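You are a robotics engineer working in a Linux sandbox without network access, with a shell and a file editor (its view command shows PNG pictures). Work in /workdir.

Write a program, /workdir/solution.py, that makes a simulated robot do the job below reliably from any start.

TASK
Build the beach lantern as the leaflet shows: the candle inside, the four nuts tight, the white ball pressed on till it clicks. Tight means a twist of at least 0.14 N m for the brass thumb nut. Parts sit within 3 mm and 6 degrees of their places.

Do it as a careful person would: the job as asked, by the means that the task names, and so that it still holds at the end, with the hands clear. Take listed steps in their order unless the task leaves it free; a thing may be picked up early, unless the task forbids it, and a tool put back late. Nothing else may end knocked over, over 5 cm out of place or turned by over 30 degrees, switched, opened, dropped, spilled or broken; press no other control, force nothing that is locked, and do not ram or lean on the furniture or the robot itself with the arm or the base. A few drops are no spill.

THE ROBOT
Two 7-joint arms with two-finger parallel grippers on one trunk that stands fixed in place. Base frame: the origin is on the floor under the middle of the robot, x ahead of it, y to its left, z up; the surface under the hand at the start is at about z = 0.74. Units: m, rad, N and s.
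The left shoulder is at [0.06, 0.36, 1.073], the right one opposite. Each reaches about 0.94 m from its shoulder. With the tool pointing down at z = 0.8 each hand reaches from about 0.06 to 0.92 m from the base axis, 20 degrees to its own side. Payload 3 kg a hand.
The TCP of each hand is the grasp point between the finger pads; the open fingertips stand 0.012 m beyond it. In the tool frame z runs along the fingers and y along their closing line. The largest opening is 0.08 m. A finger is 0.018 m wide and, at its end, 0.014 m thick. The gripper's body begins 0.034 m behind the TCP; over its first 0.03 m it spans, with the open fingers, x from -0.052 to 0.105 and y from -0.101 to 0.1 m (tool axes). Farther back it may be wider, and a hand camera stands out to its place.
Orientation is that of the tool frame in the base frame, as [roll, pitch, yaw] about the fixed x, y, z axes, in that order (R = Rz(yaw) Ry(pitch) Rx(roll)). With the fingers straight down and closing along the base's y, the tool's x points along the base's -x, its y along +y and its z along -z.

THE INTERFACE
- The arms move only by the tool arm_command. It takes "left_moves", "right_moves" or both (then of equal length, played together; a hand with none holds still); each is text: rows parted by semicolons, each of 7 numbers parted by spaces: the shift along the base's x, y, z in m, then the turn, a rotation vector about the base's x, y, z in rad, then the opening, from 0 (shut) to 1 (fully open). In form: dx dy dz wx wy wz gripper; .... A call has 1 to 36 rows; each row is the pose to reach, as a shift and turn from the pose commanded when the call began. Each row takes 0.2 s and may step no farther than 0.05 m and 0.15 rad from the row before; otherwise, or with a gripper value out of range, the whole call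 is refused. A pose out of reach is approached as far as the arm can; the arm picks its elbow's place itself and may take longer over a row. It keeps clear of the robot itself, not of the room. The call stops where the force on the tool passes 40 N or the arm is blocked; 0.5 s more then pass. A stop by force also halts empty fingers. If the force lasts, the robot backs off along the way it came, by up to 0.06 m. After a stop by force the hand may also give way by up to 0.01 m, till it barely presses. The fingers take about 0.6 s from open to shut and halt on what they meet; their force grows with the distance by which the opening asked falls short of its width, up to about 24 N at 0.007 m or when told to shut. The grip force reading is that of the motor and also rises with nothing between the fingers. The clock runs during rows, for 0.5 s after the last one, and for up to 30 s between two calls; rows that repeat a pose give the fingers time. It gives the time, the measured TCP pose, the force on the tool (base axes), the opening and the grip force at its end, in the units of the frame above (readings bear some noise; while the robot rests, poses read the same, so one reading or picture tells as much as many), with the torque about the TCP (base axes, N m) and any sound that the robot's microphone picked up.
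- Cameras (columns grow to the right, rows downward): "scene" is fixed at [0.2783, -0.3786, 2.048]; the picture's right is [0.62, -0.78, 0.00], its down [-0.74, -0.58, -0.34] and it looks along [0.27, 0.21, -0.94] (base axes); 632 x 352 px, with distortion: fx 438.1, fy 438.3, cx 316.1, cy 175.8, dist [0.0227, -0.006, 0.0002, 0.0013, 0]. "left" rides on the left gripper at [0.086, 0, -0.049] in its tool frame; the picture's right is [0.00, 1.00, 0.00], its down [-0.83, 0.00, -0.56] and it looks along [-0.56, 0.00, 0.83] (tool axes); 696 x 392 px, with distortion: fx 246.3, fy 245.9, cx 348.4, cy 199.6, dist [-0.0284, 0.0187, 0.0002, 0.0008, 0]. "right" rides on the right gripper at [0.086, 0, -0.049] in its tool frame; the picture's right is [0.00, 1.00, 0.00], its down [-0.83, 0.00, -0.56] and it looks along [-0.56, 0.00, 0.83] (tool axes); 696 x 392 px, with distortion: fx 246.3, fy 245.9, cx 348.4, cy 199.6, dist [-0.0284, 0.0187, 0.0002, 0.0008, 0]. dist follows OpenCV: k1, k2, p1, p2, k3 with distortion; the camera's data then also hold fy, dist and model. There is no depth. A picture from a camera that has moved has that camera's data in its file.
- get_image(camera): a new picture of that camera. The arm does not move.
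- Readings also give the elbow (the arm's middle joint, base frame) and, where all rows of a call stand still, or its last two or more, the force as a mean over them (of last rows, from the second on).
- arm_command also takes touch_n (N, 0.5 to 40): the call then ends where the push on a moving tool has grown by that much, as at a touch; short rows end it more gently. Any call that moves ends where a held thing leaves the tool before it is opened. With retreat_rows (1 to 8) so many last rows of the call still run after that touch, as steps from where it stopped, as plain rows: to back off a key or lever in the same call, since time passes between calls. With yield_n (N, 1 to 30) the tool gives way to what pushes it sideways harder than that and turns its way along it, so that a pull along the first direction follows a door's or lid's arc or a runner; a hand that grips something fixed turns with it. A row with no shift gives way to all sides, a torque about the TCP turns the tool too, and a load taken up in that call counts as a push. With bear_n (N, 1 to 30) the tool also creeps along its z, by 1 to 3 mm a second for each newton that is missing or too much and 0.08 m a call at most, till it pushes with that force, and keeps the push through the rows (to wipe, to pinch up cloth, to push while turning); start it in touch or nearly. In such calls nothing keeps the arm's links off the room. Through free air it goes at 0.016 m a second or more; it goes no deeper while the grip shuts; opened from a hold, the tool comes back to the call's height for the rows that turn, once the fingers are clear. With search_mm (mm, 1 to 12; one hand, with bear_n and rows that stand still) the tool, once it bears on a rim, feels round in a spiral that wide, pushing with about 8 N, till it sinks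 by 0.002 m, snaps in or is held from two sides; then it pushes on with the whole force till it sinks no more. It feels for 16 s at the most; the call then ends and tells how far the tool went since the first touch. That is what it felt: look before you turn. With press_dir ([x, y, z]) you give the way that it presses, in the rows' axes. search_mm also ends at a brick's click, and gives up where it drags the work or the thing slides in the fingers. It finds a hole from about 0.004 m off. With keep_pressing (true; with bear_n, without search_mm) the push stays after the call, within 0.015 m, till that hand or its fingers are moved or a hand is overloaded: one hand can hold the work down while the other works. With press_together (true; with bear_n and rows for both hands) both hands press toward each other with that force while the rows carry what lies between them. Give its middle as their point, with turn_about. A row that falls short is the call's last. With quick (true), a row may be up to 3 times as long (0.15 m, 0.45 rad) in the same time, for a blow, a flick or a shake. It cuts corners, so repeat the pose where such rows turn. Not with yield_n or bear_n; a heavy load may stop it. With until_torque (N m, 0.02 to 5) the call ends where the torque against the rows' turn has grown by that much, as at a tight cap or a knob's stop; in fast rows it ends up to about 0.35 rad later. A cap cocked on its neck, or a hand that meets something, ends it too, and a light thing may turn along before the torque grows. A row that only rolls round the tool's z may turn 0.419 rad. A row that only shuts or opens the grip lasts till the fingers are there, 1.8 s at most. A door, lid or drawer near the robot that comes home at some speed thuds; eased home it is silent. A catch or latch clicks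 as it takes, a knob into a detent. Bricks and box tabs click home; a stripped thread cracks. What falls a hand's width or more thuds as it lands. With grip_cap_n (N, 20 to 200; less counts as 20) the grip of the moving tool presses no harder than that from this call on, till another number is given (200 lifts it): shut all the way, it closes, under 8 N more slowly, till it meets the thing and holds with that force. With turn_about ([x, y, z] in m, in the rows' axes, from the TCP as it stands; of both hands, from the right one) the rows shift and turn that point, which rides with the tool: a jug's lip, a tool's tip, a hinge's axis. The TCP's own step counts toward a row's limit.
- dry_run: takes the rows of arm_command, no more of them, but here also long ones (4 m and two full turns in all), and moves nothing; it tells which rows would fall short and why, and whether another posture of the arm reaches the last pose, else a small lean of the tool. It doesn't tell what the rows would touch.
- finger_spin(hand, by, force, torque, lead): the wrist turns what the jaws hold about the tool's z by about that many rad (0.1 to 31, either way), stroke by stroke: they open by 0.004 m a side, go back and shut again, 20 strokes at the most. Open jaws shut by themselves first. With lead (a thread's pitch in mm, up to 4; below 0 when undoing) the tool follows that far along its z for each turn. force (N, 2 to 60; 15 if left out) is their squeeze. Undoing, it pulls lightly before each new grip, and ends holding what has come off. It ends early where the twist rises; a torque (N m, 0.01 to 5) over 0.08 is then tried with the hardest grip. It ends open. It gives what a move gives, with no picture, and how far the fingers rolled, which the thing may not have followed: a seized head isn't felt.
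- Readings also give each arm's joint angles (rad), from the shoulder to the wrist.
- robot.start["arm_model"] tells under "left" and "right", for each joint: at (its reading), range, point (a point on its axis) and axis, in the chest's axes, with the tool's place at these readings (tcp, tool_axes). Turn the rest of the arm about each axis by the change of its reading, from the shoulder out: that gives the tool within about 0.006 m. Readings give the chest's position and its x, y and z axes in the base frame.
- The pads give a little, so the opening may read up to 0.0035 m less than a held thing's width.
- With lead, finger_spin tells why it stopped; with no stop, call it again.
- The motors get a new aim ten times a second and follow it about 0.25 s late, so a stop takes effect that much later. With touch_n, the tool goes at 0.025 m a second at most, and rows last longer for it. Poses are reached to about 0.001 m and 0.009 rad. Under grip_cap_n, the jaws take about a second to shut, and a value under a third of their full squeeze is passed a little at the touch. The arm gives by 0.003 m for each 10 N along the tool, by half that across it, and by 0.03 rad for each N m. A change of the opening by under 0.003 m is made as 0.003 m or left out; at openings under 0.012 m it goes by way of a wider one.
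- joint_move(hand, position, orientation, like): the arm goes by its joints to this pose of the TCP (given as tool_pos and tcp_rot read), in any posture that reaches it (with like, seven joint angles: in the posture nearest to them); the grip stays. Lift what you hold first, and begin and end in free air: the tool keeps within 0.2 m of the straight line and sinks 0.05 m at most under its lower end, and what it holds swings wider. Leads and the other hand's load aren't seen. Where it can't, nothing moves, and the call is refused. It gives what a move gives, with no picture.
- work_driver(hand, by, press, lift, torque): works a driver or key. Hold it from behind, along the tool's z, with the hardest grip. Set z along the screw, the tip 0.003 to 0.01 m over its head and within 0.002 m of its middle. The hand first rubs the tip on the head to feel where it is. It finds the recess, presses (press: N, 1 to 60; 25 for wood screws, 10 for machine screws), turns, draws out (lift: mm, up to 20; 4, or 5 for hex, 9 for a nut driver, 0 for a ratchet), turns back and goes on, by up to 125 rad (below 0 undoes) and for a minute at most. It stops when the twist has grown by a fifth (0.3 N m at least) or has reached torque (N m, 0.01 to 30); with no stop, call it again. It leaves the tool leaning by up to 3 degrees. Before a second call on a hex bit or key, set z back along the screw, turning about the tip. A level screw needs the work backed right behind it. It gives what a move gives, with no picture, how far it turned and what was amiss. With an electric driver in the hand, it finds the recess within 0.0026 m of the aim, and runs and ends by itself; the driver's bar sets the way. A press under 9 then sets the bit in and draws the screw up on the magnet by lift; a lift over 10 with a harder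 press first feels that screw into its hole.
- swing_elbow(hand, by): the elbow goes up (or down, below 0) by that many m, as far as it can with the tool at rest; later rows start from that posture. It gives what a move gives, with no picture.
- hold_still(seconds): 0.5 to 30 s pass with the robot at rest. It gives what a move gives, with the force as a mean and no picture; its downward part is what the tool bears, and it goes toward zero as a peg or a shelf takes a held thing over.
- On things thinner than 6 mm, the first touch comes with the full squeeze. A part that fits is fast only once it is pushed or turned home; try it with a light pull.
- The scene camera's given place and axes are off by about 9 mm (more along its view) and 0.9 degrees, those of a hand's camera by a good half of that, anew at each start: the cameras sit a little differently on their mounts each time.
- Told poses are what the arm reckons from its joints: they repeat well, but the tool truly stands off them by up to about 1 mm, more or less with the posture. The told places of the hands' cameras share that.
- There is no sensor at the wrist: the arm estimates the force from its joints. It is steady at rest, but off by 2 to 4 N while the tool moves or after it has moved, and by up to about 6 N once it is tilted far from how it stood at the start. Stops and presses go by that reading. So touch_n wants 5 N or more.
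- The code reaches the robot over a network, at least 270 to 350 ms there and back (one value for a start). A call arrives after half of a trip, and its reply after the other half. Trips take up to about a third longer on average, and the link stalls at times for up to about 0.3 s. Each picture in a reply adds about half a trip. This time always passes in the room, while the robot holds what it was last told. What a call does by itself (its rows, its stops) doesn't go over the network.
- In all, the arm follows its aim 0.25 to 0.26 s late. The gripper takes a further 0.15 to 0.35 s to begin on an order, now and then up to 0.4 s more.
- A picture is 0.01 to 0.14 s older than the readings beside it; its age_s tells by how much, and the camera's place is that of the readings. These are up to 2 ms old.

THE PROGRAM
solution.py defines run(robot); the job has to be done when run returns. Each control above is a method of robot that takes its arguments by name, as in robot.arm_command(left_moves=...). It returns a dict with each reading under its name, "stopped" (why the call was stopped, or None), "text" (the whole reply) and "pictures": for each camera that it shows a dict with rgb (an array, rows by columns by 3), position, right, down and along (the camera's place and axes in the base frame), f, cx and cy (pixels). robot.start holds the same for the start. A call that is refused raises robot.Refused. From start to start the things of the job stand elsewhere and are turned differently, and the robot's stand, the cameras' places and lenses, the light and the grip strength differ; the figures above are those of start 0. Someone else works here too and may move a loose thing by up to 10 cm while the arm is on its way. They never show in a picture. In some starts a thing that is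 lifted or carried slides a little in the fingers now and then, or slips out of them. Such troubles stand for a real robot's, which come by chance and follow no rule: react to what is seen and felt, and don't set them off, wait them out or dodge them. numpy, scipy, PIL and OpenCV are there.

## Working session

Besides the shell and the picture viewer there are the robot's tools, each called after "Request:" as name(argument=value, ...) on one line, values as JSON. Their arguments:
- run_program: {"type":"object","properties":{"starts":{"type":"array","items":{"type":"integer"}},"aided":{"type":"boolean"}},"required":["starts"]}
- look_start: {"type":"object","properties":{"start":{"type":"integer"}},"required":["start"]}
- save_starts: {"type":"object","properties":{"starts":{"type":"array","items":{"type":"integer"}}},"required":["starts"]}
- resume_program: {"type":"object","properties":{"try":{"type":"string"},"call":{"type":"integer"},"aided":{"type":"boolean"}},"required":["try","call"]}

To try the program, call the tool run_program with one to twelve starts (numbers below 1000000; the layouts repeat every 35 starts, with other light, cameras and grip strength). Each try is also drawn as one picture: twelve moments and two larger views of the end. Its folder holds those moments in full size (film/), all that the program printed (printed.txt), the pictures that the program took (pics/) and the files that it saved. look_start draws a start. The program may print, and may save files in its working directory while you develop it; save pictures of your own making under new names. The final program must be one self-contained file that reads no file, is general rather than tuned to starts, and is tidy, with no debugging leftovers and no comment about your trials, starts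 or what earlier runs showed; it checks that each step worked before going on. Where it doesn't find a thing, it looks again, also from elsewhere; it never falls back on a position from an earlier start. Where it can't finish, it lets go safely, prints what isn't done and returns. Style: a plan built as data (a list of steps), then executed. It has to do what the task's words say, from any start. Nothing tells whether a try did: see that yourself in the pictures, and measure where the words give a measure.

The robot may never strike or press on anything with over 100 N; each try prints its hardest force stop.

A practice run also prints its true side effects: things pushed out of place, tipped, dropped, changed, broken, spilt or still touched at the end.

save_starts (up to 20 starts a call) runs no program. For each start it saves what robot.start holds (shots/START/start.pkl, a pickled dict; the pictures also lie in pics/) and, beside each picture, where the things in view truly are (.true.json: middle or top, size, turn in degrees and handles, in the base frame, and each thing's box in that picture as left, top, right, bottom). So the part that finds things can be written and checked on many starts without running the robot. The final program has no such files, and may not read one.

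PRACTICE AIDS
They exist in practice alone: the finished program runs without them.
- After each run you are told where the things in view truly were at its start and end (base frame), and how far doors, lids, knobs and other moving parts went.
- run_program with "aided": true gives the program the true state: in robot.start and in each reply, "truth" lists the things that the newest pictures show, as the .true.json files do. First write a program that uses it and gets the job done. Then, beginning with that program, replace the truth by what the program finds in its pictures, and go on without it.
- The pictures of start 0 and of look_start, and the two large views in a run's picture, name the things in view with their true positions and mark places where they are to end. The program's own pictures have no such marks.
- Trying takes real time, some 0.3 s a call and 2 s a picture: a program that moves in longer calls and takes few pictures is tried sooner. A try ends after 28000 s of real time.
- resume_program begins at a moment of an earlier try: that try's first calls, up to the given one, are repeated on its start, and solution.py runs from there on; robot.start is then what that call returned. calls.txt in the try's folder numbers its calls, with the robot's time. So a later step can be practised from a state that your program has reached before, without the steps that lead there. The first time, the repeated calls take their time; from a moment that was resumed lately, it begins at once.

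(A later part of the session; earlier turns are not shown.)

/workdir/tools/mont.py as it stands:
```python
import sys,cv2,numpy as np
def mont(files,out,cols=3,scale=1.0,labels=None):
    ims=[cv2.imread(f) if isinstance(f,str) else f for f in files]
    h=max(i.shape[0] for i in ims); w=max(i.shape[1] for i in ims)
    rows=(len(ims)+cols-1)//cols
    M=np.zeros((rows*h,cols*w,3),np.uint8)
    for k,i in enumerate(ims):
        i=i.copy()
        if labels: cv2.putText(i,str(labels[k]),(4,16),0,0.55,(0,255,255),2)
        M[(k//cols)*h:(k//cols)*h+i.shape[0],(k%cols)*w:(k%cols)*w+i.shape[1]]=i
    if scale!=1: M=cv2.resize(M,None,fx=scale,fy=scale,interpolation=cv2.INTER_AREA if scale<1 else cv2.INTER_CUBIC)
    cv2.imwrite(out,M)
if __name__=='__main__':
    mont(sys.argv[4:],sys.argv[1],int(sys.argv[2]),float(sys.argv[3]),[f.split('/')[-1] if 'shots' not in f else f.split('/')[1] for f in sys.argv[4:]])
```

```bash
cd /workdir; cat dev/95_dev.py; cat tools/build.py tools/lg.sh tools/show.py tools/sub.py; ls tools runs | head -150
```

```text
# ---- dev harness ----
import resource, pickle, base64, zlib, time, traceback
np.set_printoptions(precision=4, suppress=True, linewidth=200)
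KINDS = {k.name: k for k in (BASE, ROD, CUP, CANDLE, POST, PANE, FRAME, NUT, HOOD, BALL, LEAFLET, STRIP)}
RESUME = None
STOP_AFTER = None
DEV = dict(calls=0, t=0.0, fits=[], states={})

def log(*a):
    with open("log.txt", "a") as f:
        print("[%d %.0f]" % (DEV["calls"], DEV["t"]), *a, file=f)

class Counted:
    def __init__(s, robot): s.robot = robot; s.start = robot.start; s.Refused = robot.Refused
    def __getattr__(s, name):
        def call(**k):
            r = getattr(s.robot, name)(**k); DEV["calls"] += 1; DEV["t"] = r.get("t", DEV["t"])
            if name == "get_image":
                for p in r["pictures"].values(): p["call"] = DEV["calls"]
            else:
                h = k.get("hand") or ("left" if "left_moves" in k else "right")
                opts = {a: b for a, b in k.items() if not a.endswith("_moves") and a not in ("hand", "position", "orientation", "like", "lead", "force")}
                extra = {a: b for a, b in r.items() if not a.startswith(("left", "right", "chest", "stopped", "head")) and a not in ("t", "text", "pictures", "truth")}
                DEV.setdefault("trace", []).append((DEV["calls"], h, name, r[h + "_tool_pos"], r[h + "_tcp_rot"], r[h + "_elbow"], r[h + "_joint angles"], r[h + "_contact_force"], r[h + "_finger_gap"]))
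                for key in [key for key in extra if key.startswith(("hardest", "stops so far"))]:
                    if DEV.get(key) == extra[key]: del extra[key]
                    else: DEV[key] = extra[key]
                if set(opts) - {"touch_n"} or r.get("stopped") or extra:
                    why = r.get("stopped") or ""
                    log(h[0].upper(), "" if name == "arm_command" else name, opts if opts != {"touch_n": 6} else "", mm(r[h + "_tool_pos"]), "F", mm(r[h + "_contact_force"], 1),
                        "gap", r[h + "_finger_gap"], "TOUCH" if "as much as was asked" in why else why, extra or "")
            if "truth" in r: DEV["truth"] = r["truth"]
            return r
        return call

_view_init = View.__init__
def _vi(self, picture, arm):
    _view_init(self, picture, arm); self.call = picture.get("call")
View.__init__ = _vi

def mm(v, k=1e3): return ",".join("%g" % (round(x * k, 1) + 0.0) for x in v)
def six(m): return mm(m[:3, 3]) + " " + mm(np.degrees(turn_vector(m[:3, :3])), 1)
def vinfo(v): return (v.call, v.arm.name, v.gap, v.arm.mount_error, v.arm.wood)
_refine, _refine_held = refine, refine_held
def refine(views, kind, place, spreads, windows=(5, 3, 2, 1.5), bodies=()):
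    out, fit = _refine(views, kind, place, spreads, windows, bodies)
    if len(views) < 4 and DEV.get("on") and not DEV.get("quiet"):
        DEV["fits"].append(("stand", [vinfo(v) for v in views], kind.name, place, out))
        log("f%d" % (len(DEV["fits"]) - 1), kind.name, mm(out[:3, 3]), "y%.1f" % np.degrees(yaw_of(out)), "d%.1f" % (1e3 * apart(place, out)), "sh %.2f" % fit.shares[-1], fit.count)
    return out, fit
def refine_held(view, kind, place):
    out = _refine_held(view, kind, place)
    DEV["fits"].append(("held", [vinfo(view)], kind.name, view.tool @ place, view.tool @ out))
    log("f%d" % (len(DEV["fits"]) - 1), "held", kind.name, "d", six(out @ inverse(place)), "gap", view.gap)
    return out
_together = refine_together
def refine_together(views, parts, about, spreads, windows, around):
    change, fit = _together(views, parts, about, spreads, windows, around)
    DEV["fits"].append(("group", [vinfo(v) for v in views], [(p.kind.name, change @ p.place) for p in parts], [(p.kind.name, p.place) for p in around if p not in parts], None))
    w = change @ about
    if not DEV.get("quiet"): log("f%d" % (len(DEV["fits"]) - 1), "lantern" if spreads[0] > 0.002 else "guide", mm(w[:2, 3]), "y%.1f" % np.degrees(yaw_of(w)), "d", mm((w - about)[:2, 3]), "sh %.2f" % fit.share, fit.count)
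    return change, fit
_identify = Scene.identify
def _id(self, views, held=()):
    on = DEV.get("on"); DEV["on"] = False
    _identify(self, views, held); DEV["on"] = on
    DEV.setdefault("surveys", []).append([vinfo(v) for v in views])
    log("FOUND", " ".join("%s:%.0f,%.0f" % (p.kind.name[-4:], *p.place[:2, 3] * 1e3) for p in self.loose))
Scene.identify = _id
def _quiet(f, tell):
    def g(*a):
        q = DEV.get("quiet"); DEV["quiet"] = True
        try: out = f(*a)
        finally: DEV["quiet"] = q
        if not q and DEV.get("on"): tell(out, *a)
        return out
    return g
refine_nut = _quiet(refine_nut, lambda out, views, *a: len(views) < 4 and log("nut axis z %.2f sh %.2f dark %.2f" % (out[0][2, 2], out[1].share, bore_darkness(views, out[0]))))
Scene.find_lantern = _quiet(Scene.find_lantern, lambda out, sc, *a: log("f%d" % (len(DEV["fits"]) - 1), "LANTERN", mm(sc.origin[:2, 3]), "y%.1f" % np.degrees(yaw_of(sc.origin))))
_offer = Builder.offer
def _of(self, seat):
    arm = _offer(self, seat); log("PROUD %s %.1f" % (seat.kind.name, 1e3 * (arm.tool[2, 3] - DEV["seated"][2, 3]))); return arm
Builder.offer = _of
_filled = Scene.shows_filled
def _fi(self, views, seat):
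    DEV["quiet"] = True
    place = self.origin @ seat.place
    out, fit = _refine(views, seat.kind, place, (0.001, 0.001, 0.001, FIXED, FIXED, FIXED), (3, 2, 1.5), [b for p in self.lantern for b in p.bodies()])
    DEV["fits"].append(("stand", [vinfo(v) for v in views], seat.kind.name, place, out))
    ok = _filled(self, views, seat); DEV["quiet"] = False
    log("f%d" % (len(DEV["fits"]) - 1), "FILLED", seat.kind.name, ok, "%.2f" % fit.share, np.round(fit.shares, 2), fit.count, "d", mm((out - place)[:3, 3])); return ok
Scene.shows_filled = _fi
_line_up = Builder.line_up
def _lu(self, *a):
    s = _line_up(self, *a); DEV["seated"] = s; log("seated", mm(s[:3, 3]), "left to go", mm((s[:3, 3] - a[0].tool[:3, 3])[:2]), "rot", mm(np.degrees(turn_vector(s[:3, :3] @ a[0].tool[:3, :3].T)), 1), a[3] if any(a[3]) else ""); return s
Builder.line_up = _lu

def dump_state(b):
    sc = b.scene
    P = lambda p: {**vars(p), "kind": p.kind.name}
    return dict(arms=[{k: v for k, v in vars(a).items() if k not in ("robot", "reply", "held")} for a in b.arms],
                loose=[P(p) for p in sc.loose], lantern=[P(p) for p in sc.lantern],
                fixtures=[(s.corners, p) for s, p in sc.fixtures],
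                overviews=b.overviews, rest={k: v for k, v in vars(sc).items() if k not in ("loose", "lantern", "fixtures")})
def load_state(b, d):
    sc = b.scene
    P = lambda p: Part(**{**p, "kind": KINDS[p["kind"]]})
    for a, v in zip(b.arms, d["arms"]): vars(a).update(v)
    sc.loose = [P(p) for p in d["loose"]]; sc.lantern = [P(p) for p in d["lantern"]]
    sc.fixtures = [(Solid(c), p) for c, p in d["fixtures"]]; vars(sc).update(d["rest"]); b.overviews = d.get("overviews", 1)

def _wrap(k, name, action):
    def step(b, *args):
        log("STEP", k, name)
        try:
            action(b, *args)
            DEV["states"][k + 1] = (DEV["calls"], dump_state(b))
        except Exception as e:
            log("RAISED", repr(e) if isinstance(e, Trouble) else traceback.format_exc()); raise
        finally:
            DEV["on"] = True
            pickle.dump(DEV, open("dev.pkl", "wb"))
    return step
_plan, _run = plan, run
def run(robot):
    steps = [(name, _wrap(k, name, action), *rest) for k, (name, action, *rest) in enumerate(_plan())]
    first = 0
    if RESUME:
        first, calls, state = pickle.loads(zlib.decompress(base64.b64decode(RESUME)))
        DEV["calls"] = calls; DEV["on"] = True
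        init = Builder.__init__
        def resumed(self, robot):
            init(self, robot); load_state(self, state)
            for _, _, *rest in steps[:first]:
                for seat in rest:
                    seat.part = min((p for p in self.scene.lantern if p.kind is seat.kind), key=lambda p: apart(p.place, self.scene.origin @ seat.place))
        Builder.__init__ = resumed
    globals()["plan"] = lambda: steps[first:STOP_AFTER] + steps[-1:] * bool(STOP_AFTER)
    _run(Counted(robot))
    log("END", resource.getrusage(resource.RUSAGE_SELF).ru_maxrss // 1024, "MB")
"""build.py [final] [stop=N] [from=RUNDIR:STEP] [extra=file]"""
import sys,glob,pickle,base64,zlib
o=dict((a.split('=',1)+[1])[:2] for a in sys.argv[1:])
s=''.join(open(f).read() for f in sorted(glob.glob('/workdir/src/*.py')))
if 'final' not in o:
    d=open('/workdir/dev/95_dev.py').read()
    if 'stop' in o: d=d.replace('STOP_AFTER = None','STOP_AFTER = '+o['stop'])
    if 'from' in o:
        r,k=o['from'].split(':'); calls,state=pickle.load(open(f'/workdir/runs/{r}/dev.pkl','rb'))['states'][int(k)]
        d=d.replace('RESUME = None','RESUME = %r'%base64.b64encode(zlib.compress(pickle.dumps((int(k),calls,state)))))
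        print('resume',r,'call',calls)
    if 'extra' in o: s+=open(o['extra']).read()
    s+=d
open('/workdir/solution.py','w').write(s); compile(s,'solution.py','exec')
#!/bin/bash
# lg.sh RUN [tail lines] [grep]
sed 's/arm_command//; s/{.touch_n.: 6}//; s/stop: None//; s/ {}//; s/stop: stopped in row \([0-9]*\) ([a-z]* hand): the force on the tool changed by as much as was asked/TOUCH \1/; s/  */ /g; s/\[ /[/g; s/-0\. /0 /g; s/\b0\. /0 /g' /workdir/runs/$1/log.txt | grep -E "${3:-.}" | tail -${2:-20} | cut -c1-${W:-220}
"""show.py RUN fit [fit ...]   overlays; 'cNNN' shows a whole picture"""
exec(open('/workdir/tools/data.py').read())
KINDS={k.name:k for k in (BASE,ROD,CUP,CANDLE,POST,PANE,FRAME,NUT,HOOD,BALL)}
def dev(run): return pickle.load(open(f'/workdir/runs/{run}/dev.pkl','rb'))
def getview(run,info):
    call,name,gap,me,wood=info; a=FakeArm(name); a.gap=gap; a.mount_error=me; a.wood=wood
    v=from_png(picfile(run,call),a); v.call=call; return v
def picfile(run,call):
    calls=[int(l.split()[0]) for l in open(f'/workdir/runs/{run}/calls.txt') if 'get_image' in l]
    files=sorted((f for f in glob.glob(f'/workdir/runs/{run}/pics/*t.png') if '/000_' not in f),key=lambda f:int(f.split('/')[-1].split('_')[0]))
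    return files[calls.index(call)-len(calls)]
def dots(v,P,size=440):
    c=np.round((P.min(0)+P.max(0))/2); half=int(np.ptp(P,axis=0).max()/2+14); scale=size/(2*half+1)
    im=cv2.resize(cv2.getRectSubPix(np.clip(bgr(v)*1.2,0,255).astype('u1'),(2*half+1,2*half+1),tuple(c.astype(float))),(size,size),interpolation=cv2.INTER_CUBIC)
    for p in P: cv2.circle(im,tuple((((p-c+half+0.5)*scale-0.5)*4).round().astype(int)),4,(255,0,255),-1,cv2.LINE_AA,2)
    return rot(im)
def tile(v,K,pl,size=440):
    s=Sighting(v,K.shape,lambda x:inverse(v.camera)@pl); P=s.predict(None)
    c=np.round((P.min(0)+P.max(0))/2); half=int(np.ptp(P,axis=0).max()/2+12)
    return cv2.resize(overlay(v,[(K.shape,pl)],half,size/(2*half+1),centre=c),(size,size))
if __name__=='__main__':
    ims=[];L=[]
    for a in sys.argv[1:]:
        if '_' in a: run=a; D=dev(run); continue
        if a[0]=='c': ims.append(rot(cv2.imread(picfile(run,int(a[1:])))))
        elif D['fits'][int(a)][0]=='group':
            how,infos,parts,around,_=D['fits'][int(a)]; v=getview(run,infos[-1]); P=[Part(KINDS[n],p) for n,p in parts]; A=P+[Part(KINDS[n],p) for n,p in around]
            px=np.vstack([Sighting(v,q.kind.shape,lambda x:inverse(v.camera)@q.place,[b for o in A if o is not q and o.kind is not BASE for b in o.bodies()]).predict(None) for q in P])
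            ims.append(dots(v,px))
        else:
            how,infos,kind,p0,p1=D['fits'][int(a)]; ims.append(tile(getview(run,infos[-1]),KINDS[kind],p1))
        L.append(run[-2:]+':'+a)
    mont(ims,'/workdir/view/a.png',2 if any(i.shape[1]>500 for i in ims) else 3,1.0,L)
def sub(p,*pairs):
    p=p if p.startswith('/') else '/workdir/src/'+p; s=open(p).read()
    for a,b in zip(pairs[::2],pairs[1::2]):
        assert a in s,(p,a); s=s.replace(a,b,1)
    open(p,'w').write(s)
def between(p,start,end,new):
    p=p if p.startswith('/') else '/workdir/src/'+p; s=open(p).read(); a=s.index(start); b=s.index(end,a+1) if end else len(s)
    open(p,'w').write(s[:a]+new+s[b:])
runs:
002_start1
004_start0
005_start0
006_start0
007_start0
007_start1
007_start11
007_start21
007_start3
007_start9
008_start10
008_start13
008_start16
008_start19
008_start22
008_start25
008_start27
008_start29
008_start30
008_start32
008_start4
008_start7
009_start16
009_start21
009_start30
009_start4
010_start16
010_start3
010_start30
010_start4
011_start16
011_start3
011_start30
011_start4
012_start30
013_start30
014_start30
015_start12
015_start14
015_start15
015_start17
015_start18
015_start2
015_start5
015_start6
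015_start8
016_start20
016_start23
016_start24
016_start26
016_start28
016_start29
016_start31
016_start33
016_start34
017_start0
018_start35
018_start40
018_start64
019_start0
020_start44
020_start47
020_start53
020_start56
020_start58
020_start60
020_start61
020_start66
020_start67
020_start70
020_start75
020_start99
022_start44
022_start47
022_start56
022_start60
022_start61
022_start62
022_start66
022_start67
022_start70
022_start71
022_start75
022_start99

tools:
E.pkl
E2.pkl
ba.py
ba2.py
build.py
cal1.py
cal2.py
col.py
col2.py
crop.py
data.py
dbg.py
det0.py
det1.py
det2.py
det3.py
dims.py
edges.py
gam.py
geo.py
held.py
leaf.py
lg.sh
mont.py
mos.py
mounts.py
peek.py
plan.py
proud.py
scenes
show.py
st.py
sub.py
summ.py
top.py
tr.py
v1.py
```

```bash
cd /workdir; ls runs/022_start75 runs/022_start75/film; grep -n "RAISED\|STEP\|Could" runs/022_start75/log.txt | head -80
```

```text
runs/022_start75:
calls.txt
dev.pkl
film
film.png
log.txt
pics
printed.txt
solution.py

runs/022_start75/film:
00_0s.png
01_51s.png
02_143s.png
03_227s.png
04_357s.png
05_556s.png
06_1053s.png
07_1323s.png
08_1683s.png
09_2080s.png
10_2563s.png
11_3062s.png
1:[0 0] STEP 0 look over the table
3:[49 85] STEP 1 bring the base within reach
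8:[62 146] STEP 2 set the cup into the base
21:[83 190] STEP 3 stand the candle in the cup
34:[105 235] STEP 4 slide post 1 over its rod
47:[129 285] STEP 5 slide post 2 over its rod
60:[151 327] STEP 6 slide post 3 over its rod
73:[174 372] STEP 7 slide post 4 over its rod
86:[197 419] STEP 8 slide pane 1 into its grooves
99:[218 461] STEP 9 slide pane 2 into its grooves
112:[239 503] STEP 10 slide pane 3 into its grooves
125:[260 544] STEP 11 slide pane 4 into its grooves
138:[281 584] STEP 12 lay the top frame on
151:[305 630] STEP 13 screw nut 1 on
172:[340 836] STEP 14 screw nut 2 on
191:[372 1029] STEP 15 screw nut 3 on
212:[407 1232] STEP 16 screw nut 4 on
253:[520 1685] STEP 17 tighten nut 1
260:[533 1725] STEP 18 tighten nut 2
267:[543 1752] STEP 19 tighten nut 3
274:[553 1780] STEP 20 tighten nut 4
319:[640 1996] RAISED Trouble('the nut does not grow tight')
321:[665 2050] STEP 20 tighten nut 4
366:[751 2265] RAISED Trouble('the nut does not grow tight')
368:[774 2313] STEP 20 tighten nut 4
413:[859 2526] RAISED Trouble('the nut does not grow tight')
415:[883 2575] STEP 20 tighten nut 4
460:[969 2789] RAISED Trouble('the nut does not grow tight')
462:[994 2841] STEP 20 tighten nut 4
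507:[1080 3054] RAISED Trouble('the nut does not grow tight')
508:[1080 3054] STEP 24 take the hands away
```

```bash
cd /workdir; sed -n 151,285p runs/022_start75/log.txt | cut -c1-230; cat runs/022_start75/printed.txt | tail -30
```

```text
[305 630] STEP 13 screw nut 1 on
[307 636] f102 nut 613.2,-124.2,739.8 y-0.0 d0.1 sh 0.70 26
[309 639] f103 nut 613.5,-124.4,740.2 y-0.0 d0.3 sh 0.70 52
[314 649] f104 held nut d 0.3,0.5,-0.4 0,-0.1,0 gap 0.0179
[314 649] f105 lantern 490,50.6 y104.0 d -0.5,0.2 sh 0.76 310
[314 649] f106 guide 432.8,84.4 y104.0 d -0.3,-0.4 sh 0.92 11
[316 651] f107 held nut d 0,0.4,0 0,0,0 gap 0.0179
[316 651] f108 lantern 490.1,50.7 y104.0 d 0.2,0.1 sh 0.79 310
[316 651] f109 guide 432.9,84.5 y104.0 d -0.2,-0.4 sh 0.92 11
[318 653] seated 433.8,84.3,885.1 left to go -0.2,0.4 rot 0,0,0 
[319 657] R   433,85.2,890.6 F 0.9,1.7,-1.3 gap 0.0179 TOUCH 
[320 657] PROUD nut 5.2
[321 720] R finger_spin {'by': 18.0, 'torque': 0.15} 432.8,86.7,887.8 F 3.2,1,-1.4 gap 0.0286  {'fingers rolled': 17.628, 'strokes': 7}
[324 724] f112 LANTERN 489.8,51.1 y103.7
[325 789] R finger_spin {'by': 18.0, 'torque': 0.15} 432.1,88.1,885.7 F 2.8,0.4,-2.7 gap 0.0286  {'fingers rolled': 17.628, 'strokes': 7}
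[328 794] f115 LANTERN 489.4,52.1 y103.4
[329 811] R finger_spin {'by': 2.4, 'torque': 0.15} 432.6,87.1,886.1 F 1.2,0.8,-1.2 gap 0.0291  {'fingers rolled': 2.409, 'strokes': 3}
[332 813] f118 LANTERN 489.1,51.9 y103.5
[333 828] R finger_spin {'by': 2.4, 'torque': 0.15} 432.4,87,886.1 F 2.4,1.6,-1.7 gap 0.0287 the twist at the wrist rose to the torque asked for {'fingers rolled': 0.698, 'strokes': 2}
[336 831] f121 LANTERN 489.1,51.9 y103.3
[340 836] f122 FILLED nut True 0.79 [0.87 0.71] 49 d -0.6,-0.2,0.2
[340 836] STEP 14 screw nut 2 on
[343 846] f123 nut 522.8,-86.2,740.4 y0.0 d2.5 sh 0.78 29
[345 850] f124 nut 523,-86.1,740.6 y0.0 d0.2 sh 0.77 60
[350 859] f125 held nut d -0.4,0.5,-0.2 0,0,0 gap 0.0177
[350 859] f126 lantern 490.1,51.2 y103.2 d 1,-0.8 sh 0.77 267
[350 859] f127 guide 546.7,16.1 y103.2 d 0,-0.1 sh 1.00 12
[352 861] f128 held nut d -0.1,0.1,0 0,0,0 gap 0.0177
[352 861] f129 lantern 490,50.9 y103.2 d -0.1,-0.2 sh 0.76 284
[352 861] f130 guide 546.3,16 y103.2 d -0.3,0 sh 0.85 11
[354 863] seated 547,15.8,885.2 left to go 0,0.2 rot 0,0,0 
[355 866] R   546.9,16.8,890.5 F 1.9,1.2,-1.7 gap 0.0177 TOUCH 
[356 866] PROUD nut 5.4
[357 930] R finger_spin {'by': 18.0, 'torque': 0.15} 546.9,16,887.5 F 1,1.6,-2.1 gap 0.0287  {'fingers rolled': 17.994, 'strokes': 7}
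[360 935] f133 LANTERN 490.9,50.1 y102.3
[361 1000] R finger_spin {'by': 18.0, 'torque': 0.15} 546.8,14.2,886.7 F 0.6,1.4,-2.2 gap 0.0292  {'fingers rolled': 17.994, 'strokes': 7}
[364 1005] f136 LANTERN 491.6,48.7 y101.5
[365 1021] R finger_spin {'by': 2.4, 'torque': 0.15} 546.9,14.1,887.1 F 2,2.3,-2.2 gap 0.0292 the twist at the wrist rose to the torque asked for {'fingers rolled': 1.553, 'strokes': 3}
[368 1024] f139 LANTERN 492.2,48.7 y101.9
[372 1029] f140 FILLED nut True 0.71 [0.7  0.72] 57 d 0,-0.2,0.8
[372 1029] STEP 15 screw nut 3 on
[374 1034] f141 nut 767,-143.3,739.9 y-0.0 d0.5 sh 0.65 24
[376 1037] f142 nut 767.1,-143.5,740.2 y-0.0 d0.2 sh 0.70 53
[381 1048] f143 held nut d -0.4,0.5,-0.2 0,0,0 gap 0.0177
[381 1048] f144 lantern 490.9,49.6 y102.2 d -1.3,0.9 sh 0.84 463
[381 1048] f145 guide 454.9,-6.6 y102.2 d 0,-0.3 sh 0.69 9
[383 1050] f146 held nut d -0.1,0.3,-0.1 0,0,0 gap 0.0177
[383 1050] f147 lantern 490.8,49.6 y102.2 d -0.1,0 sh 0.87 469
[383 1050] f148 guide 454.8,-6.6 y102.2 d 0,-0.3 sh 0.83 10
[385 1053] seated 455.2,-7.4,885.3 left to go -0.3,-0.1 rot 0,0,0 
[386 1055] R   454.7,-6.4,890 F 0.4,1.3,-2.1 gap 0.0177 TOUCH 
[387 1055] PROUD nut 4.7
[388 1119] R finger_spin {'by': 18.0, 'torque': 0.15} 454.9,-5.9,887.5 F 2.6,0.4,-1.4 gap 0.0286  {'fingers rolled': 17.802, 'strokes': 7}
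[391 1124] f151 LANTERN 490.6,48.7 y102.2
[392 1188] R finger_spin {'by': 18.0, 'torque': 0.15} 454,-7.1,885.8 F 1,-0.3,-2.1 gap 0.0298  {'fingers rolled': 17.628, 'strokes': 7}
[395 1192] f154 LANTERN 490.2,48 y101.5
[396 1210] R finger_spin {'by': 2.4, 'torque': 0.15} 453.9,-7.2,885 F 1,0.7,-3.2 gap 0.0292  {'fingers rolled': 2.409, 'strokes': 3}
[399 1212] f157 LANTERN 490.2,47.5 y101.7
[400 1225] R finger_spin {'by': 2.4, 'torque': 0.15} 454,-7.3,885.1 F 1.7,2.7,-3.1 gap 0.0287 the twist at the wrist rose to the torque asked for {'fingers rolled': 0.175, 'strokes': 2}
[403 1227] f160 LANTERN 490,47.3 y101.7
[407 1232] f161 FILLED nut True 0.69 [0.68 0.71] 43 d 0,-0.1,0.3
[407 1232] STEP 16 screw nut 4 on
[419 1264] f162 nut 853.8,-35.7,747.2 y172.5 d2.5 sh 0.60 18
[421 1268] f163 nut 853.1,-36.4,744.9 y172.4 d1.0 sh 0.54 37
[425 1283] R   721.9,-37.4,763.5 F 0.8,0.3,-3.2 gap 0.0182 stopped in row 20 (right hand): the arm was blocked (forearm on something outside); the commanded pose is now the measured one {'the right forearm leant on something, up t
[453 1344] FOUND hood:919,-378 nut:720,-39 ball:641,-346
[455 1351] f165 nut 719.6,-40.6,740.3 y-0.0 d1.9 sh 0.73 27
[457 1355] f166 nut 719.6,-40.5,740.4 y-0.0 d0.1 sh 0.56 48
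[462 1365] f167 held nut d 0.3,0.4,0.1 0,0,0 gap 0.018
[462 1365] f168 lantern 490.8,47.2 y101.7 d 0.5,-2 sh 0.58 124
[462 1365] f169 guide 526.9,102.1 y101.7 d -0.4,-0.6 sh 1.00 13
[464 1367] f170 held nut d 0.4,0.1,-0.3 0,0,0 gap 0.018
[464 1367] f171 lantern 491.8,47.3 y101.1 d 1,0.1 sh 0.58 117
[464 1367] f172 guide 527.2,102.4 y101.1 d -1.6,-0.1 sh 1.00 13
[466 1370] seated 527.4,103.4,885.3 left to go 0.8,0.1 rot 0,0,0 
[467 1373] R   526.2,104.1,886 F 1.1,0.6,0 gap 0.018 TOUCH 
[468 1373] PROUD nut 0.5
[469 1437] R finger_spin {'by': 18.0, 'torque': 0.15} 526,104.9,886.2 F 2.2,0.3,-0.9 gap 0.0286  {'fingers rolled': 17.994, 'strokes': 7}
[472 1442] f189 LANTERN 491.7,46.8 y102.0
[473 1509] R finger_spin {'by': 18.0, 'torque': 0.15} 525.7,105,886.7 F 1.8,0.7,-2.6 gap 0.0296  {'fingers rolled': 17.994, 'strokes': 7}
[476 1514] f206 LANTERN 492.2,47.7 y102.2
[477 1525] R finger_spin {'by': 2.4, 'torque': 0.15} 525.4,105,886.2 F 1.2,1,-1.9 gap 0.0287  {'fingers rolled': 2.409, 'strokes': 2}
[480 1530] f223 LANTERN 491.3,47.4 y102.0
[481 1542] R finger_spin {'by': 2.4, 'torque': 0.15} 525.3,104.3,885.5 F 0.8,1.4,-2.3 gap 0.0291  {'fingers rolled': 2.409, 'strokes': 2}
[484 1548] f226 LANTERN 491.3,48 y101.9
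[485 1556] R finger_spin {'by': 2.4, 'torque': 0.15} 525,105.2,885.2 F 1.6,0.8,-1.5 gap 0.0292  {'fingers rolled': 2.409, 'strokes': 2}
[488 1562] f243 LANTERN 491.6,48 y101.6
[489 1573] R finger_spin {'by': 2.4, 'torque': 0.15} 525.1,105.6,885.6 F 1.9,0.6,-1.9 gap 0.0292  {'fingers rolled': 2.409, 'strokes': 2}
[492 1578] f260 LANTERN 491.4,48.2 y102.0
[493 1590] R finger_spin {'by': 2.4, 'torque': 0.15} 525.6,105.5,885.7 F 2.1,2.8,-2.4 gap 0.0292  {'fingers rolled': 2.409, 'strokes': 2}
[496 1595] f277 LANTERN 492.1,48.5 y103.4
[497 1606] R finger_spin {'by': 2.4, 'torque': 0.15} 525.5,104.6,884.9 F 1.3,1.3,-1.7 gap 0.0287  {'fingers rolled': 2.409, 'strokes': 2}
[500 1612] f294 LANTERN 491.6,47.4 y101.8
[501 1623] R finger_spin {'by': 2.4, 'torque': 0.15} 525.2,105.4,886.5 F 2.1,0.4,-1.5 gap 0.0287  {'fingers rolled': 2.409, 'strokes': 2}
[504 1628] f311 LANTERN 492.2,48.3 y103.2
[505 1639] R finger_spin {'by': 2.4, 'torque': 0.15} 525,105.4,885.8 F 0.7,0.8,-1.7 gap 0.0287  {'fingers rolled': 2.409, 'strokes': 2}
[508 1645] f328 LANTERN 491.5,47.8 y101.6
[509 1656] R finger_spin {'by': 2.4, 'torque': 0.15} 525.1,105.6,885.8 F 0.7,1.1,-2.7 gap 0.0291  {'fingers rolled': 2.409, 'strokes': 2}
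[512 1661] f345 LANTERN 491.4,47.9 y101.8
[513 1673] R finger_spin {'by': 2.4, 'torque': 0.15} 525.3,105.8,885 F 2.2,0.5,-0.8 gap 0.0292  {'fingers rolled': 2.409, 'strokes': 2}
[516 1678] f362 LANTERN 491.8,48.3 y103.4
[520 1685] f363 FILLED nut True 0.61 [0.55 0.68] 38 d -0.3,-0.1,0.1
[520 1685] STEP 17 tighten nut 1
[525 1700] f364 lantern 489.1,49.6 y101.8 d -2.7,1.3 sh 0.68 297
[525 1700] f365 guide 432.7,85.1 y101.8 d -0.8,-0.9 sh 0.59 17
[527 1703] f366 lantern 489.3,49.6 y101.9 d 0.2,0 sh 0.66 283
[527 1703] f367 guide 433,84.6 y101.9 d -0.6,-1.3 sh 0.57 17
[529 1720] L finger_spin {'by': 0.4, 'torque': 0.2} 432.7,84.7,885.3 F -0.9,-0.6,1.2 gap 0.0298 the twist at the wrist rose to the torque asked for {'fingers rolled': 0.227, 'strokes': 2}
[532 1722] f370 LANTERN 489.6,49.5 y102.1
[533 1725] STEP 18 tighten nut 2
[535 1728] f371 lantern 489.5,49.8 y101.7 d -0.2,0.3 sh 0.60 254
[535 1728] f372 guide 544.9,12.8 y101.7 d -0.1,-0.6 sh 0.54 15
[537 1731] f373 lantern 489.3,49.8 y101.7 d -0.2,0 sh 0.63 267
[537 1731] f374 guide 544.9,12.3 y101.7 d 0.1,-1 sh 0.65 20
[539 1747] L finger_spin {'by': 0.4, 'torque': 0.2} 544.2,12.3,885.3 F -0.7,-0.2,0.5 gap 0.0298 the twist at the wrist rose to the torque asked for {'fingers rolled': 0.244, 'strokes': 2}
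[542 1749] f377 LANTERN 489.4,49.7 y101.9
[543 1752] STEP 19 tighten nut 3
[545 1755] f378 lantern 489.7,49.4 y101.8 d 0.3,-0.3 sh 0.57 97
[545 1755] f379 guide 453.2,-6.9 y101.8 d -0.1,-0.7 sh 0.68 19
[547 1758] f380 lantern 490.2,49.3 y101.5 d 0.5,-0.1 sh 0.47 78
[547 1758] f381 guide 453.5,-7.3 y101.5 d 0,-1.2 sh 0.57 17
[549 1773] L finger_spin {'by': 0.4, 'torque': 0.2} 453,-8.2,884.9 F -0.6,0.6,-0.2 gap 0.0298 the twist at the wrist rose to the torque asked for {'fingers rolled': 0.157, 'strokes': 2}
[552 1775] f398 LANTERN 489.8,48.7 y102.0
[553 1780] STEP 20 tighten nut 4
[557 1792] f399 lantern 489.8,49.4 y102.7 d -0.1,0.7 sh 0.72 382
[557 1792] f400 guide 524.4,104.9 y102.7 d -0.9,-0.8 sh 0.50 14
[559 1795] f401 lantern 489.7,49.5 y102.6 d -0.1,0.1 sh 0.72 372
[559 1795] f402 guide 525.8,104.2 y102.6 d 0.5,-1.5 sh 0.67 20
[561 1803] L finger_spin {'by': 0.4, 'torque': 0.2} 525.5,103.3,884.9 F -0.1,-0.3,0.2 gap 0.0286  {'fingers rolled': 0.401, 'strokes': 1}
[564 1806] f405 LANTERN 490.2,50.1 y101.9
[565 1812] L finger_spin {'by': 0.4, 'torque': 0.18} 525.4,103.7,885 F 0.6,0.3,0.5 gap 0.0292  {'fingers rolled': 0.401, 'strokes': 1}
[568 1814] f408 LANTERN 490.2,50 y101.8
[569 1821] L finger_spin {'by': 0.4, 'torque': 0.2} 525.5,103.6,885.4 F 0,0.4,0.5 gap 0.0291  {'fingers rolled': 0.401, 'strokes': 1}
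[572 1824] f411 LANTERN 490.1,50.1 y101.8
[573 1830] L finger_spin {'by': 0.4, 'torque': 0.17} 525.9,103.6,885.1 F -0.3,-0.6,0.1 gap 0.0287  {'fingers rolled': 0.401, 'strokes': 1}
Could not tighten nut 4: the nut does not grow tight.
Could not tighten nut 4: the nut does not grow tight.
Could not tighten nut 4: the nut does not grow tight.
Could not tighten nut 4: the nut does not grow tight.
Could not tighten nut 4: the nut does not grow tight.
Not done: tighten nut 4; set the hood into the frame; set the ball on the hood's pin; press the ball till it clicks.
```

View /workdir/runs/022_start75/film.png

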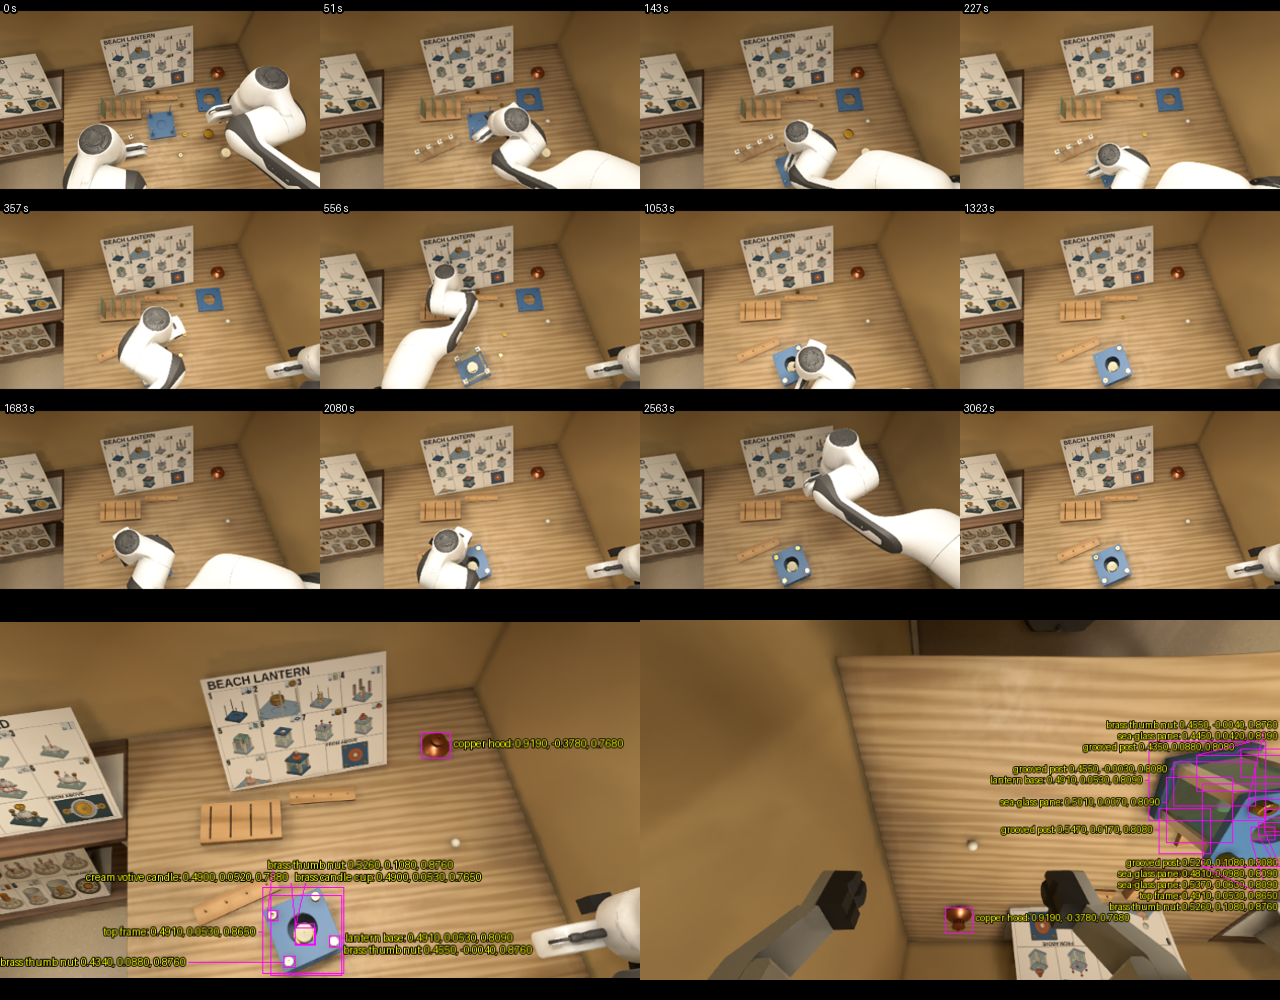

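```bash
cd /workdir; grep -n "forearm" runs/022_start*/log.txt | cut -c1-600; sed -n 1,60p runs/022_start66/log.txt | grep -n "STEP\|FOUND"; grep -n "STEP\|RAISED\|FOUND" runs/022_start66/log.txt | cut -c1-250
```

```text
runs/022_start62/log.txt:357:[717 2135] R   723.4,-200.7,759.5 F 0.3,1.4,0.6 gap 0.0207  {'the right forearm leant on something, up to 32 N': '', 'hardest press of base, trunk or arm so far': '32 N'}
runs/022_start62/log.txt:358:[718 2136] R  {} 723.4,-200.8,759.2 F 0.9,0.9,0.7 gap 0.0343  {'the right forearm leant on something, up to 33 N': '', 'hardest press of base, trunk or arm so far': '33 N'}
runs/022_start62/log.txt:359:[719 2139] R  {} 718.8,-199.3,953.7 F 0.2,1.1,-0.2 gap 0.0343  {'the right forearm leant on something, up to 32 N': ''}
runs/022_start66/log.txt:325:[617 1716] L   738.9,62.4,785.4 F 1.2,1.3,1.8 gap 0.0296 stopped in row 10 (left hand): the arm was blocked; the commanded pose is now the measured one {'the left forearm leant on something, up to 25 N': '', 'stops so far': 1}
runs/022_start66/log.txt:327:[618 1719] L  {} 739.2,63,916.8 F -1,1.3,0.9 gap 0.0296  {'the left forearm leant on something, up to 5 N': ''}
runs/022_start66/log.txt:332:[661 1826] L  {} 684.5,-39.5,798.7 F -0.6,0.6,1.2 gap 0.0177 stopped in row 27 (left hand): the arm was blocked; the commanded pose is now the measured one {'the left forearm leant on something, up to 24 N': '', 'stops so far': 2}
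runs/022_start66/log.txt:336:[685 1880] L  {} 724.4,74.3,806.9 F 1,-0.2,0.8 gap 0.0174 stopped in row 4 (left hand): the arm was blocked (forearm on something outside); the commanded pose is now the measured one {'the left forearm leant on something, up to 32 N': '', 'stops so far': 3}
runs/022_start66/log.txt:338:[686 1883] L  {} 727,73.8,926.7 F 0.5,-0.1,-0.7 gap 0.0174  {'the left forearm leant on something, up to 14 N': ''}
runs/022_start66/log.txt:341:[711 1939] L  {} 737.8,69.8,806.8 F 0.4,0.2,2.2 gap 0.0174 stopped in row 5 (left hand): the arm was blocked (forearm on something outside); the commanded pose is now the measured one {'the left forearm leant on something, up to 48 N': '', 'hardest press of base, trunk or arm so far': '39 N', 'stops so far': 4}
runs/022_start66/log.txt:345:[735 1995] L  {} 735.4,64.8,797.4 F -0.3,-0.3,-0.5 gap 0.0172 stopped in row 6 (left hand): the force on the tool passed its limit at 40 N (the readings are from after the stop); the commanded pose is now the measured one {'the left forearm leant on something, up to 34 N': '', 'stops so far': '5, the hardest at 40 N'}
runs/022_start66/log.txt:348:[737 2000] L  {} 734.9,62.7,794 F -1.1,-0.1,2 gap 0.0172 stopped in row 9 (left hand): the arm was blocked; the commanded pose is now the measured one {'the left forearm leant on something, up to 17 N': '', 'stops so far': '6, the hardest at 40 N'}
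runs/022_start66/log.txt:352:[763 2061] L  {} 731.2,69.8,802 F -0.6,0.7,1.7 gap 0.0172 stopped in row 4 (left hand): the arm was blocked (forearm on something outside); the commanded pose is now the measured one {'the left forearm leant on something, up to 23 N': '', 'stops so far': '7, the hardest at 40 N'}
runs/022_start66/log.txt:356:[790 2124] L   742.3,67.4,779.4 F 0.2,1,1.5 gap 0.0172 stopped in row 12 (left hand): the arm was blocked (forearm on something outside); the commanded pose is now the measured one {'the left forearm leant on something, up to 42 N': '', 'hardest press of base, trunk or arm so far': '42 N', 'stops so far': '8, the hardest at 40 N'}
runs/022_start75/log.txt:215:[425 1283] R   721.9,-37.4,763.5 F 0.8,0.3,-3.2 gap 0.0182 stopped in row 20 (right hand): the arm was blocked (forearm on something outside); the commanded pose is now the measured one {'the right forearm leant on something, up to 25 N': '', 'stops so far': 1}
1:[0 0] STEP 0 look over the table
2:[49 89] FOUND base:658,-85 rame:739,-237 post:608,264 post:612,215 post:619,115 post:615,165 pane:717,128 pane:713,228 pane:715,178 pane:711,277 hood:631,-367 ndle:904,-372 cup:518,-106 nut:580,-285 nut:761,-343 nut:736,63 nut:468,33 ball:440,-118
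3:[49 89] STEP 1 bring the base within reach
12:[72 173] STEP 2 set the cup into the base
24:[94 221] STEP 3 stand the candle in the cup
41:[129 300] STEP 4 slide post 1 over its rod
54:[156 359] STEP 5 slide post 2 over its rod
1:[0 0] STEP 0 look over the table
2:[49 89] FOUND base:658,-85 rame:739,-237 post:608,264 post:612,215 post:619,115 post:615,165 pane:717,128 pane:713,228 pane:715,178 pane:711,277 hood:631,-367 ndle:904,-372 cup:518,-106 nut:580,-285 nut:761,-343 nut:736,63 nut:468,33 ball:440,-118
3:[49 89] STEP 1 bring the base within reach
12:[72 173] STEP 2 set the cup into the base
24:[94 221] STEP 3 stand the candle in the cup
41:[129 300] STEP 4 slide post 1 over its rod
54:[156 359] STEP 5 slide post 2 over its rod
67:[178 404] STEP 6 slide post 3 over its rod
80:[200 448] STEP 7 slide post 4 over its rod
93:[223 495] STEP 8 slide pane 1 into its grooves
106:[244 541] STEP 9 slide pane 2 into its grooves
119:[265 585] STEP 10 slide pane 3 into its grooves
132:[286 628] STEP 11 slide pane 4 into its grooves
145:[307 671] STEP 12 lay the top frame on
196:[370 778] RAISED Trouble("the top frame won't go in")
197:[393 826] FOUND hood:631,-367 nut:761,-343 nut:748,60 nut:574,-278 nut:440,201 ball:439,-117
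198:[393 826] STEP 12 lay the top frame on
249:[452 921] STEP 13 screw nut 1 on
252:[458 936] RAISED Trouble('the nut is not where it was')
253:[482 987] FOUND hood:631,-367 nut:440,201 nut:580,-285 nut:737,64 nut:845,-395 ball:440,-117
254:[482 987] STEP 13 screw nut 1 on
281:[523 1198] STEP 14 screw nut 2 on
302:[561 1420] STEP 15 screw nut 3 on
323:[600 1664] STEP 16 screw nut 4 on
326:[617 1716] RAISED Trouble('the hand met something on its way to the nut')
328:[642 1768] FOUND hood:631,-367 nut:736,63 ball:439,-117
329:[642 1768] STEP 16 screw nut 4 on
333:[661 1826] RAISED Trouble('the left hand was stopped on its way')
334:[682 1868] FOUND hood:631,-368 ball:440,-117
335:[682 1868] STEP 16 screw nut 4 on
337:[685 1880] RAISED Trouble('the left hand was stopped on its way')
339:[708 1927] FOUND hood:630,-367 ball:439,-117
340:[708 1927] STEP 16 screw nut 4 on
342:[711 1939] RAISED Trouble('the left hand was stopped on its way')
343:[733 1985] FOUND hood:631,-367 ball:439,-117
344:[733 1985] STEP 16 screw nut 4 on
346:[735 1995] RAISED Trouble('the left hand was stopped on its way')
347:[735 1995] STEP 24 take the hands away
349:[737 2000] RAISED Trouble('the left hand was stopped on its way')
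350:[760 2049] FOUND hood:631,-368 ball:440,-117
351:[760 2049] STEP 24 take the hands away
353:[763 2061] RAISED Trouble('the left hand was stopped on its way')
354:[786 2108] FOUND hood:631,-367 ball:439,-117
355:[786 2108] STEP 24 take the hands away
```

```bash
cd /workdir; python3 tools/show.py 022_start75 141 142 143 162 163 165 166 167 170; cat tools/data.py | head -60
```

```text
import pickle,sys,glob,time,os
sys.path.insert(0,'/workdir/tools')
exec(''.join(open(f).read() for f in sorted(glob.glob('/workdir/src/*.py'))))
from mont import mont
np.set_printoptions(precision=3,suppress=True,linewidth=200)
SETS={s:'007' for s in (0,1,3,9,11,21)}; SETS.update({s:'008' for s in (4,7,10,13,16,19,22,25,27,30,32)})
class FakeArm:
    def __init__(s,name): s.name=name; s.gap=0.08; s.mount=MOUNT; s.mount_error=np.eye(4); s.held=None; s.wood=unit(np.array([1.0,0.62,0.27]))
def load(s,cal=True):
    log,truth=pickle.load(open(f'/workdir/runs/{SETS[s]}_start{s}/log.pkl','rb'))
    arms={h:FakeArm(h) for h in('left','right')}; V=[]
    for tag,h,c,r in log:
        if tag not in('survey','cal'): continue
        arms[h].gap=r[h+'_finger_gap']; v=View(c,arms[h]); v.tag=tag; v.h=h; v.r=r; V.append(v)
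    if cal:
        E=pickle.load(open('/workdir/tools/E2.pkl','rb'))
        for h in arms: arms[h].mount_error=twist(E[s,h])
    return V,arms,truth
def tp(truth,n,k=0):
    t=[t for t in truth if t['name']==n][k]; return upright(*t['centre'][:2],t['foot_top_z'][0],np.radians(t['yaw']))
def bgr(v): return (v.light**(1/2.2)*255+0.5).astype(np.uint8)[:,:,::-1].copy()
def rot(im): return cv2.rotate(im,cv2.ROTATE_180)
import json
def from_png(f,arm):
    c=json.load(open(f.replace('.png','.json'))); c['rgb']=cv2.imread(f)[:,:,::-1].copy(); return View(c,arm)
def overlay(v,items,half=45,scale=6,gain=1.2,centre=None,blockers=()):
    """items: (shape, world pose)"""
    P=[]
    for sh,pl in items:
        s=Sighting(v,sh,lambda x:inverse(v.camera)@pl,blockers); P.append(s.predict(None))
    P=np.vstack(P)
    c=np.round((P.min(0)+P.max(0))/2) if centre is None else np.array(centre,float)
    if half is None: half=int(np.ptp(P,axis=0).max()/2+8); scale=480/(2*half+1)
    im=cv2.getRectSubPix(np.clip(bgr(v)*gain,0,255).astype('u1'),(2*half+1,2*half+1),tuple(c.astype(float)))
    im=cv2.resize(im,None,fx=scale,fy=scale,interpolation=cv2.INTER_CUBIC)
    for p in P: cv2.circle(im,tuple((((p-c+half+0.5)*scale-0.5)*4).round().astype(int)),4,(255,0,255),-1,cv2.LINE_AA,2)
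    return rot(im)
```

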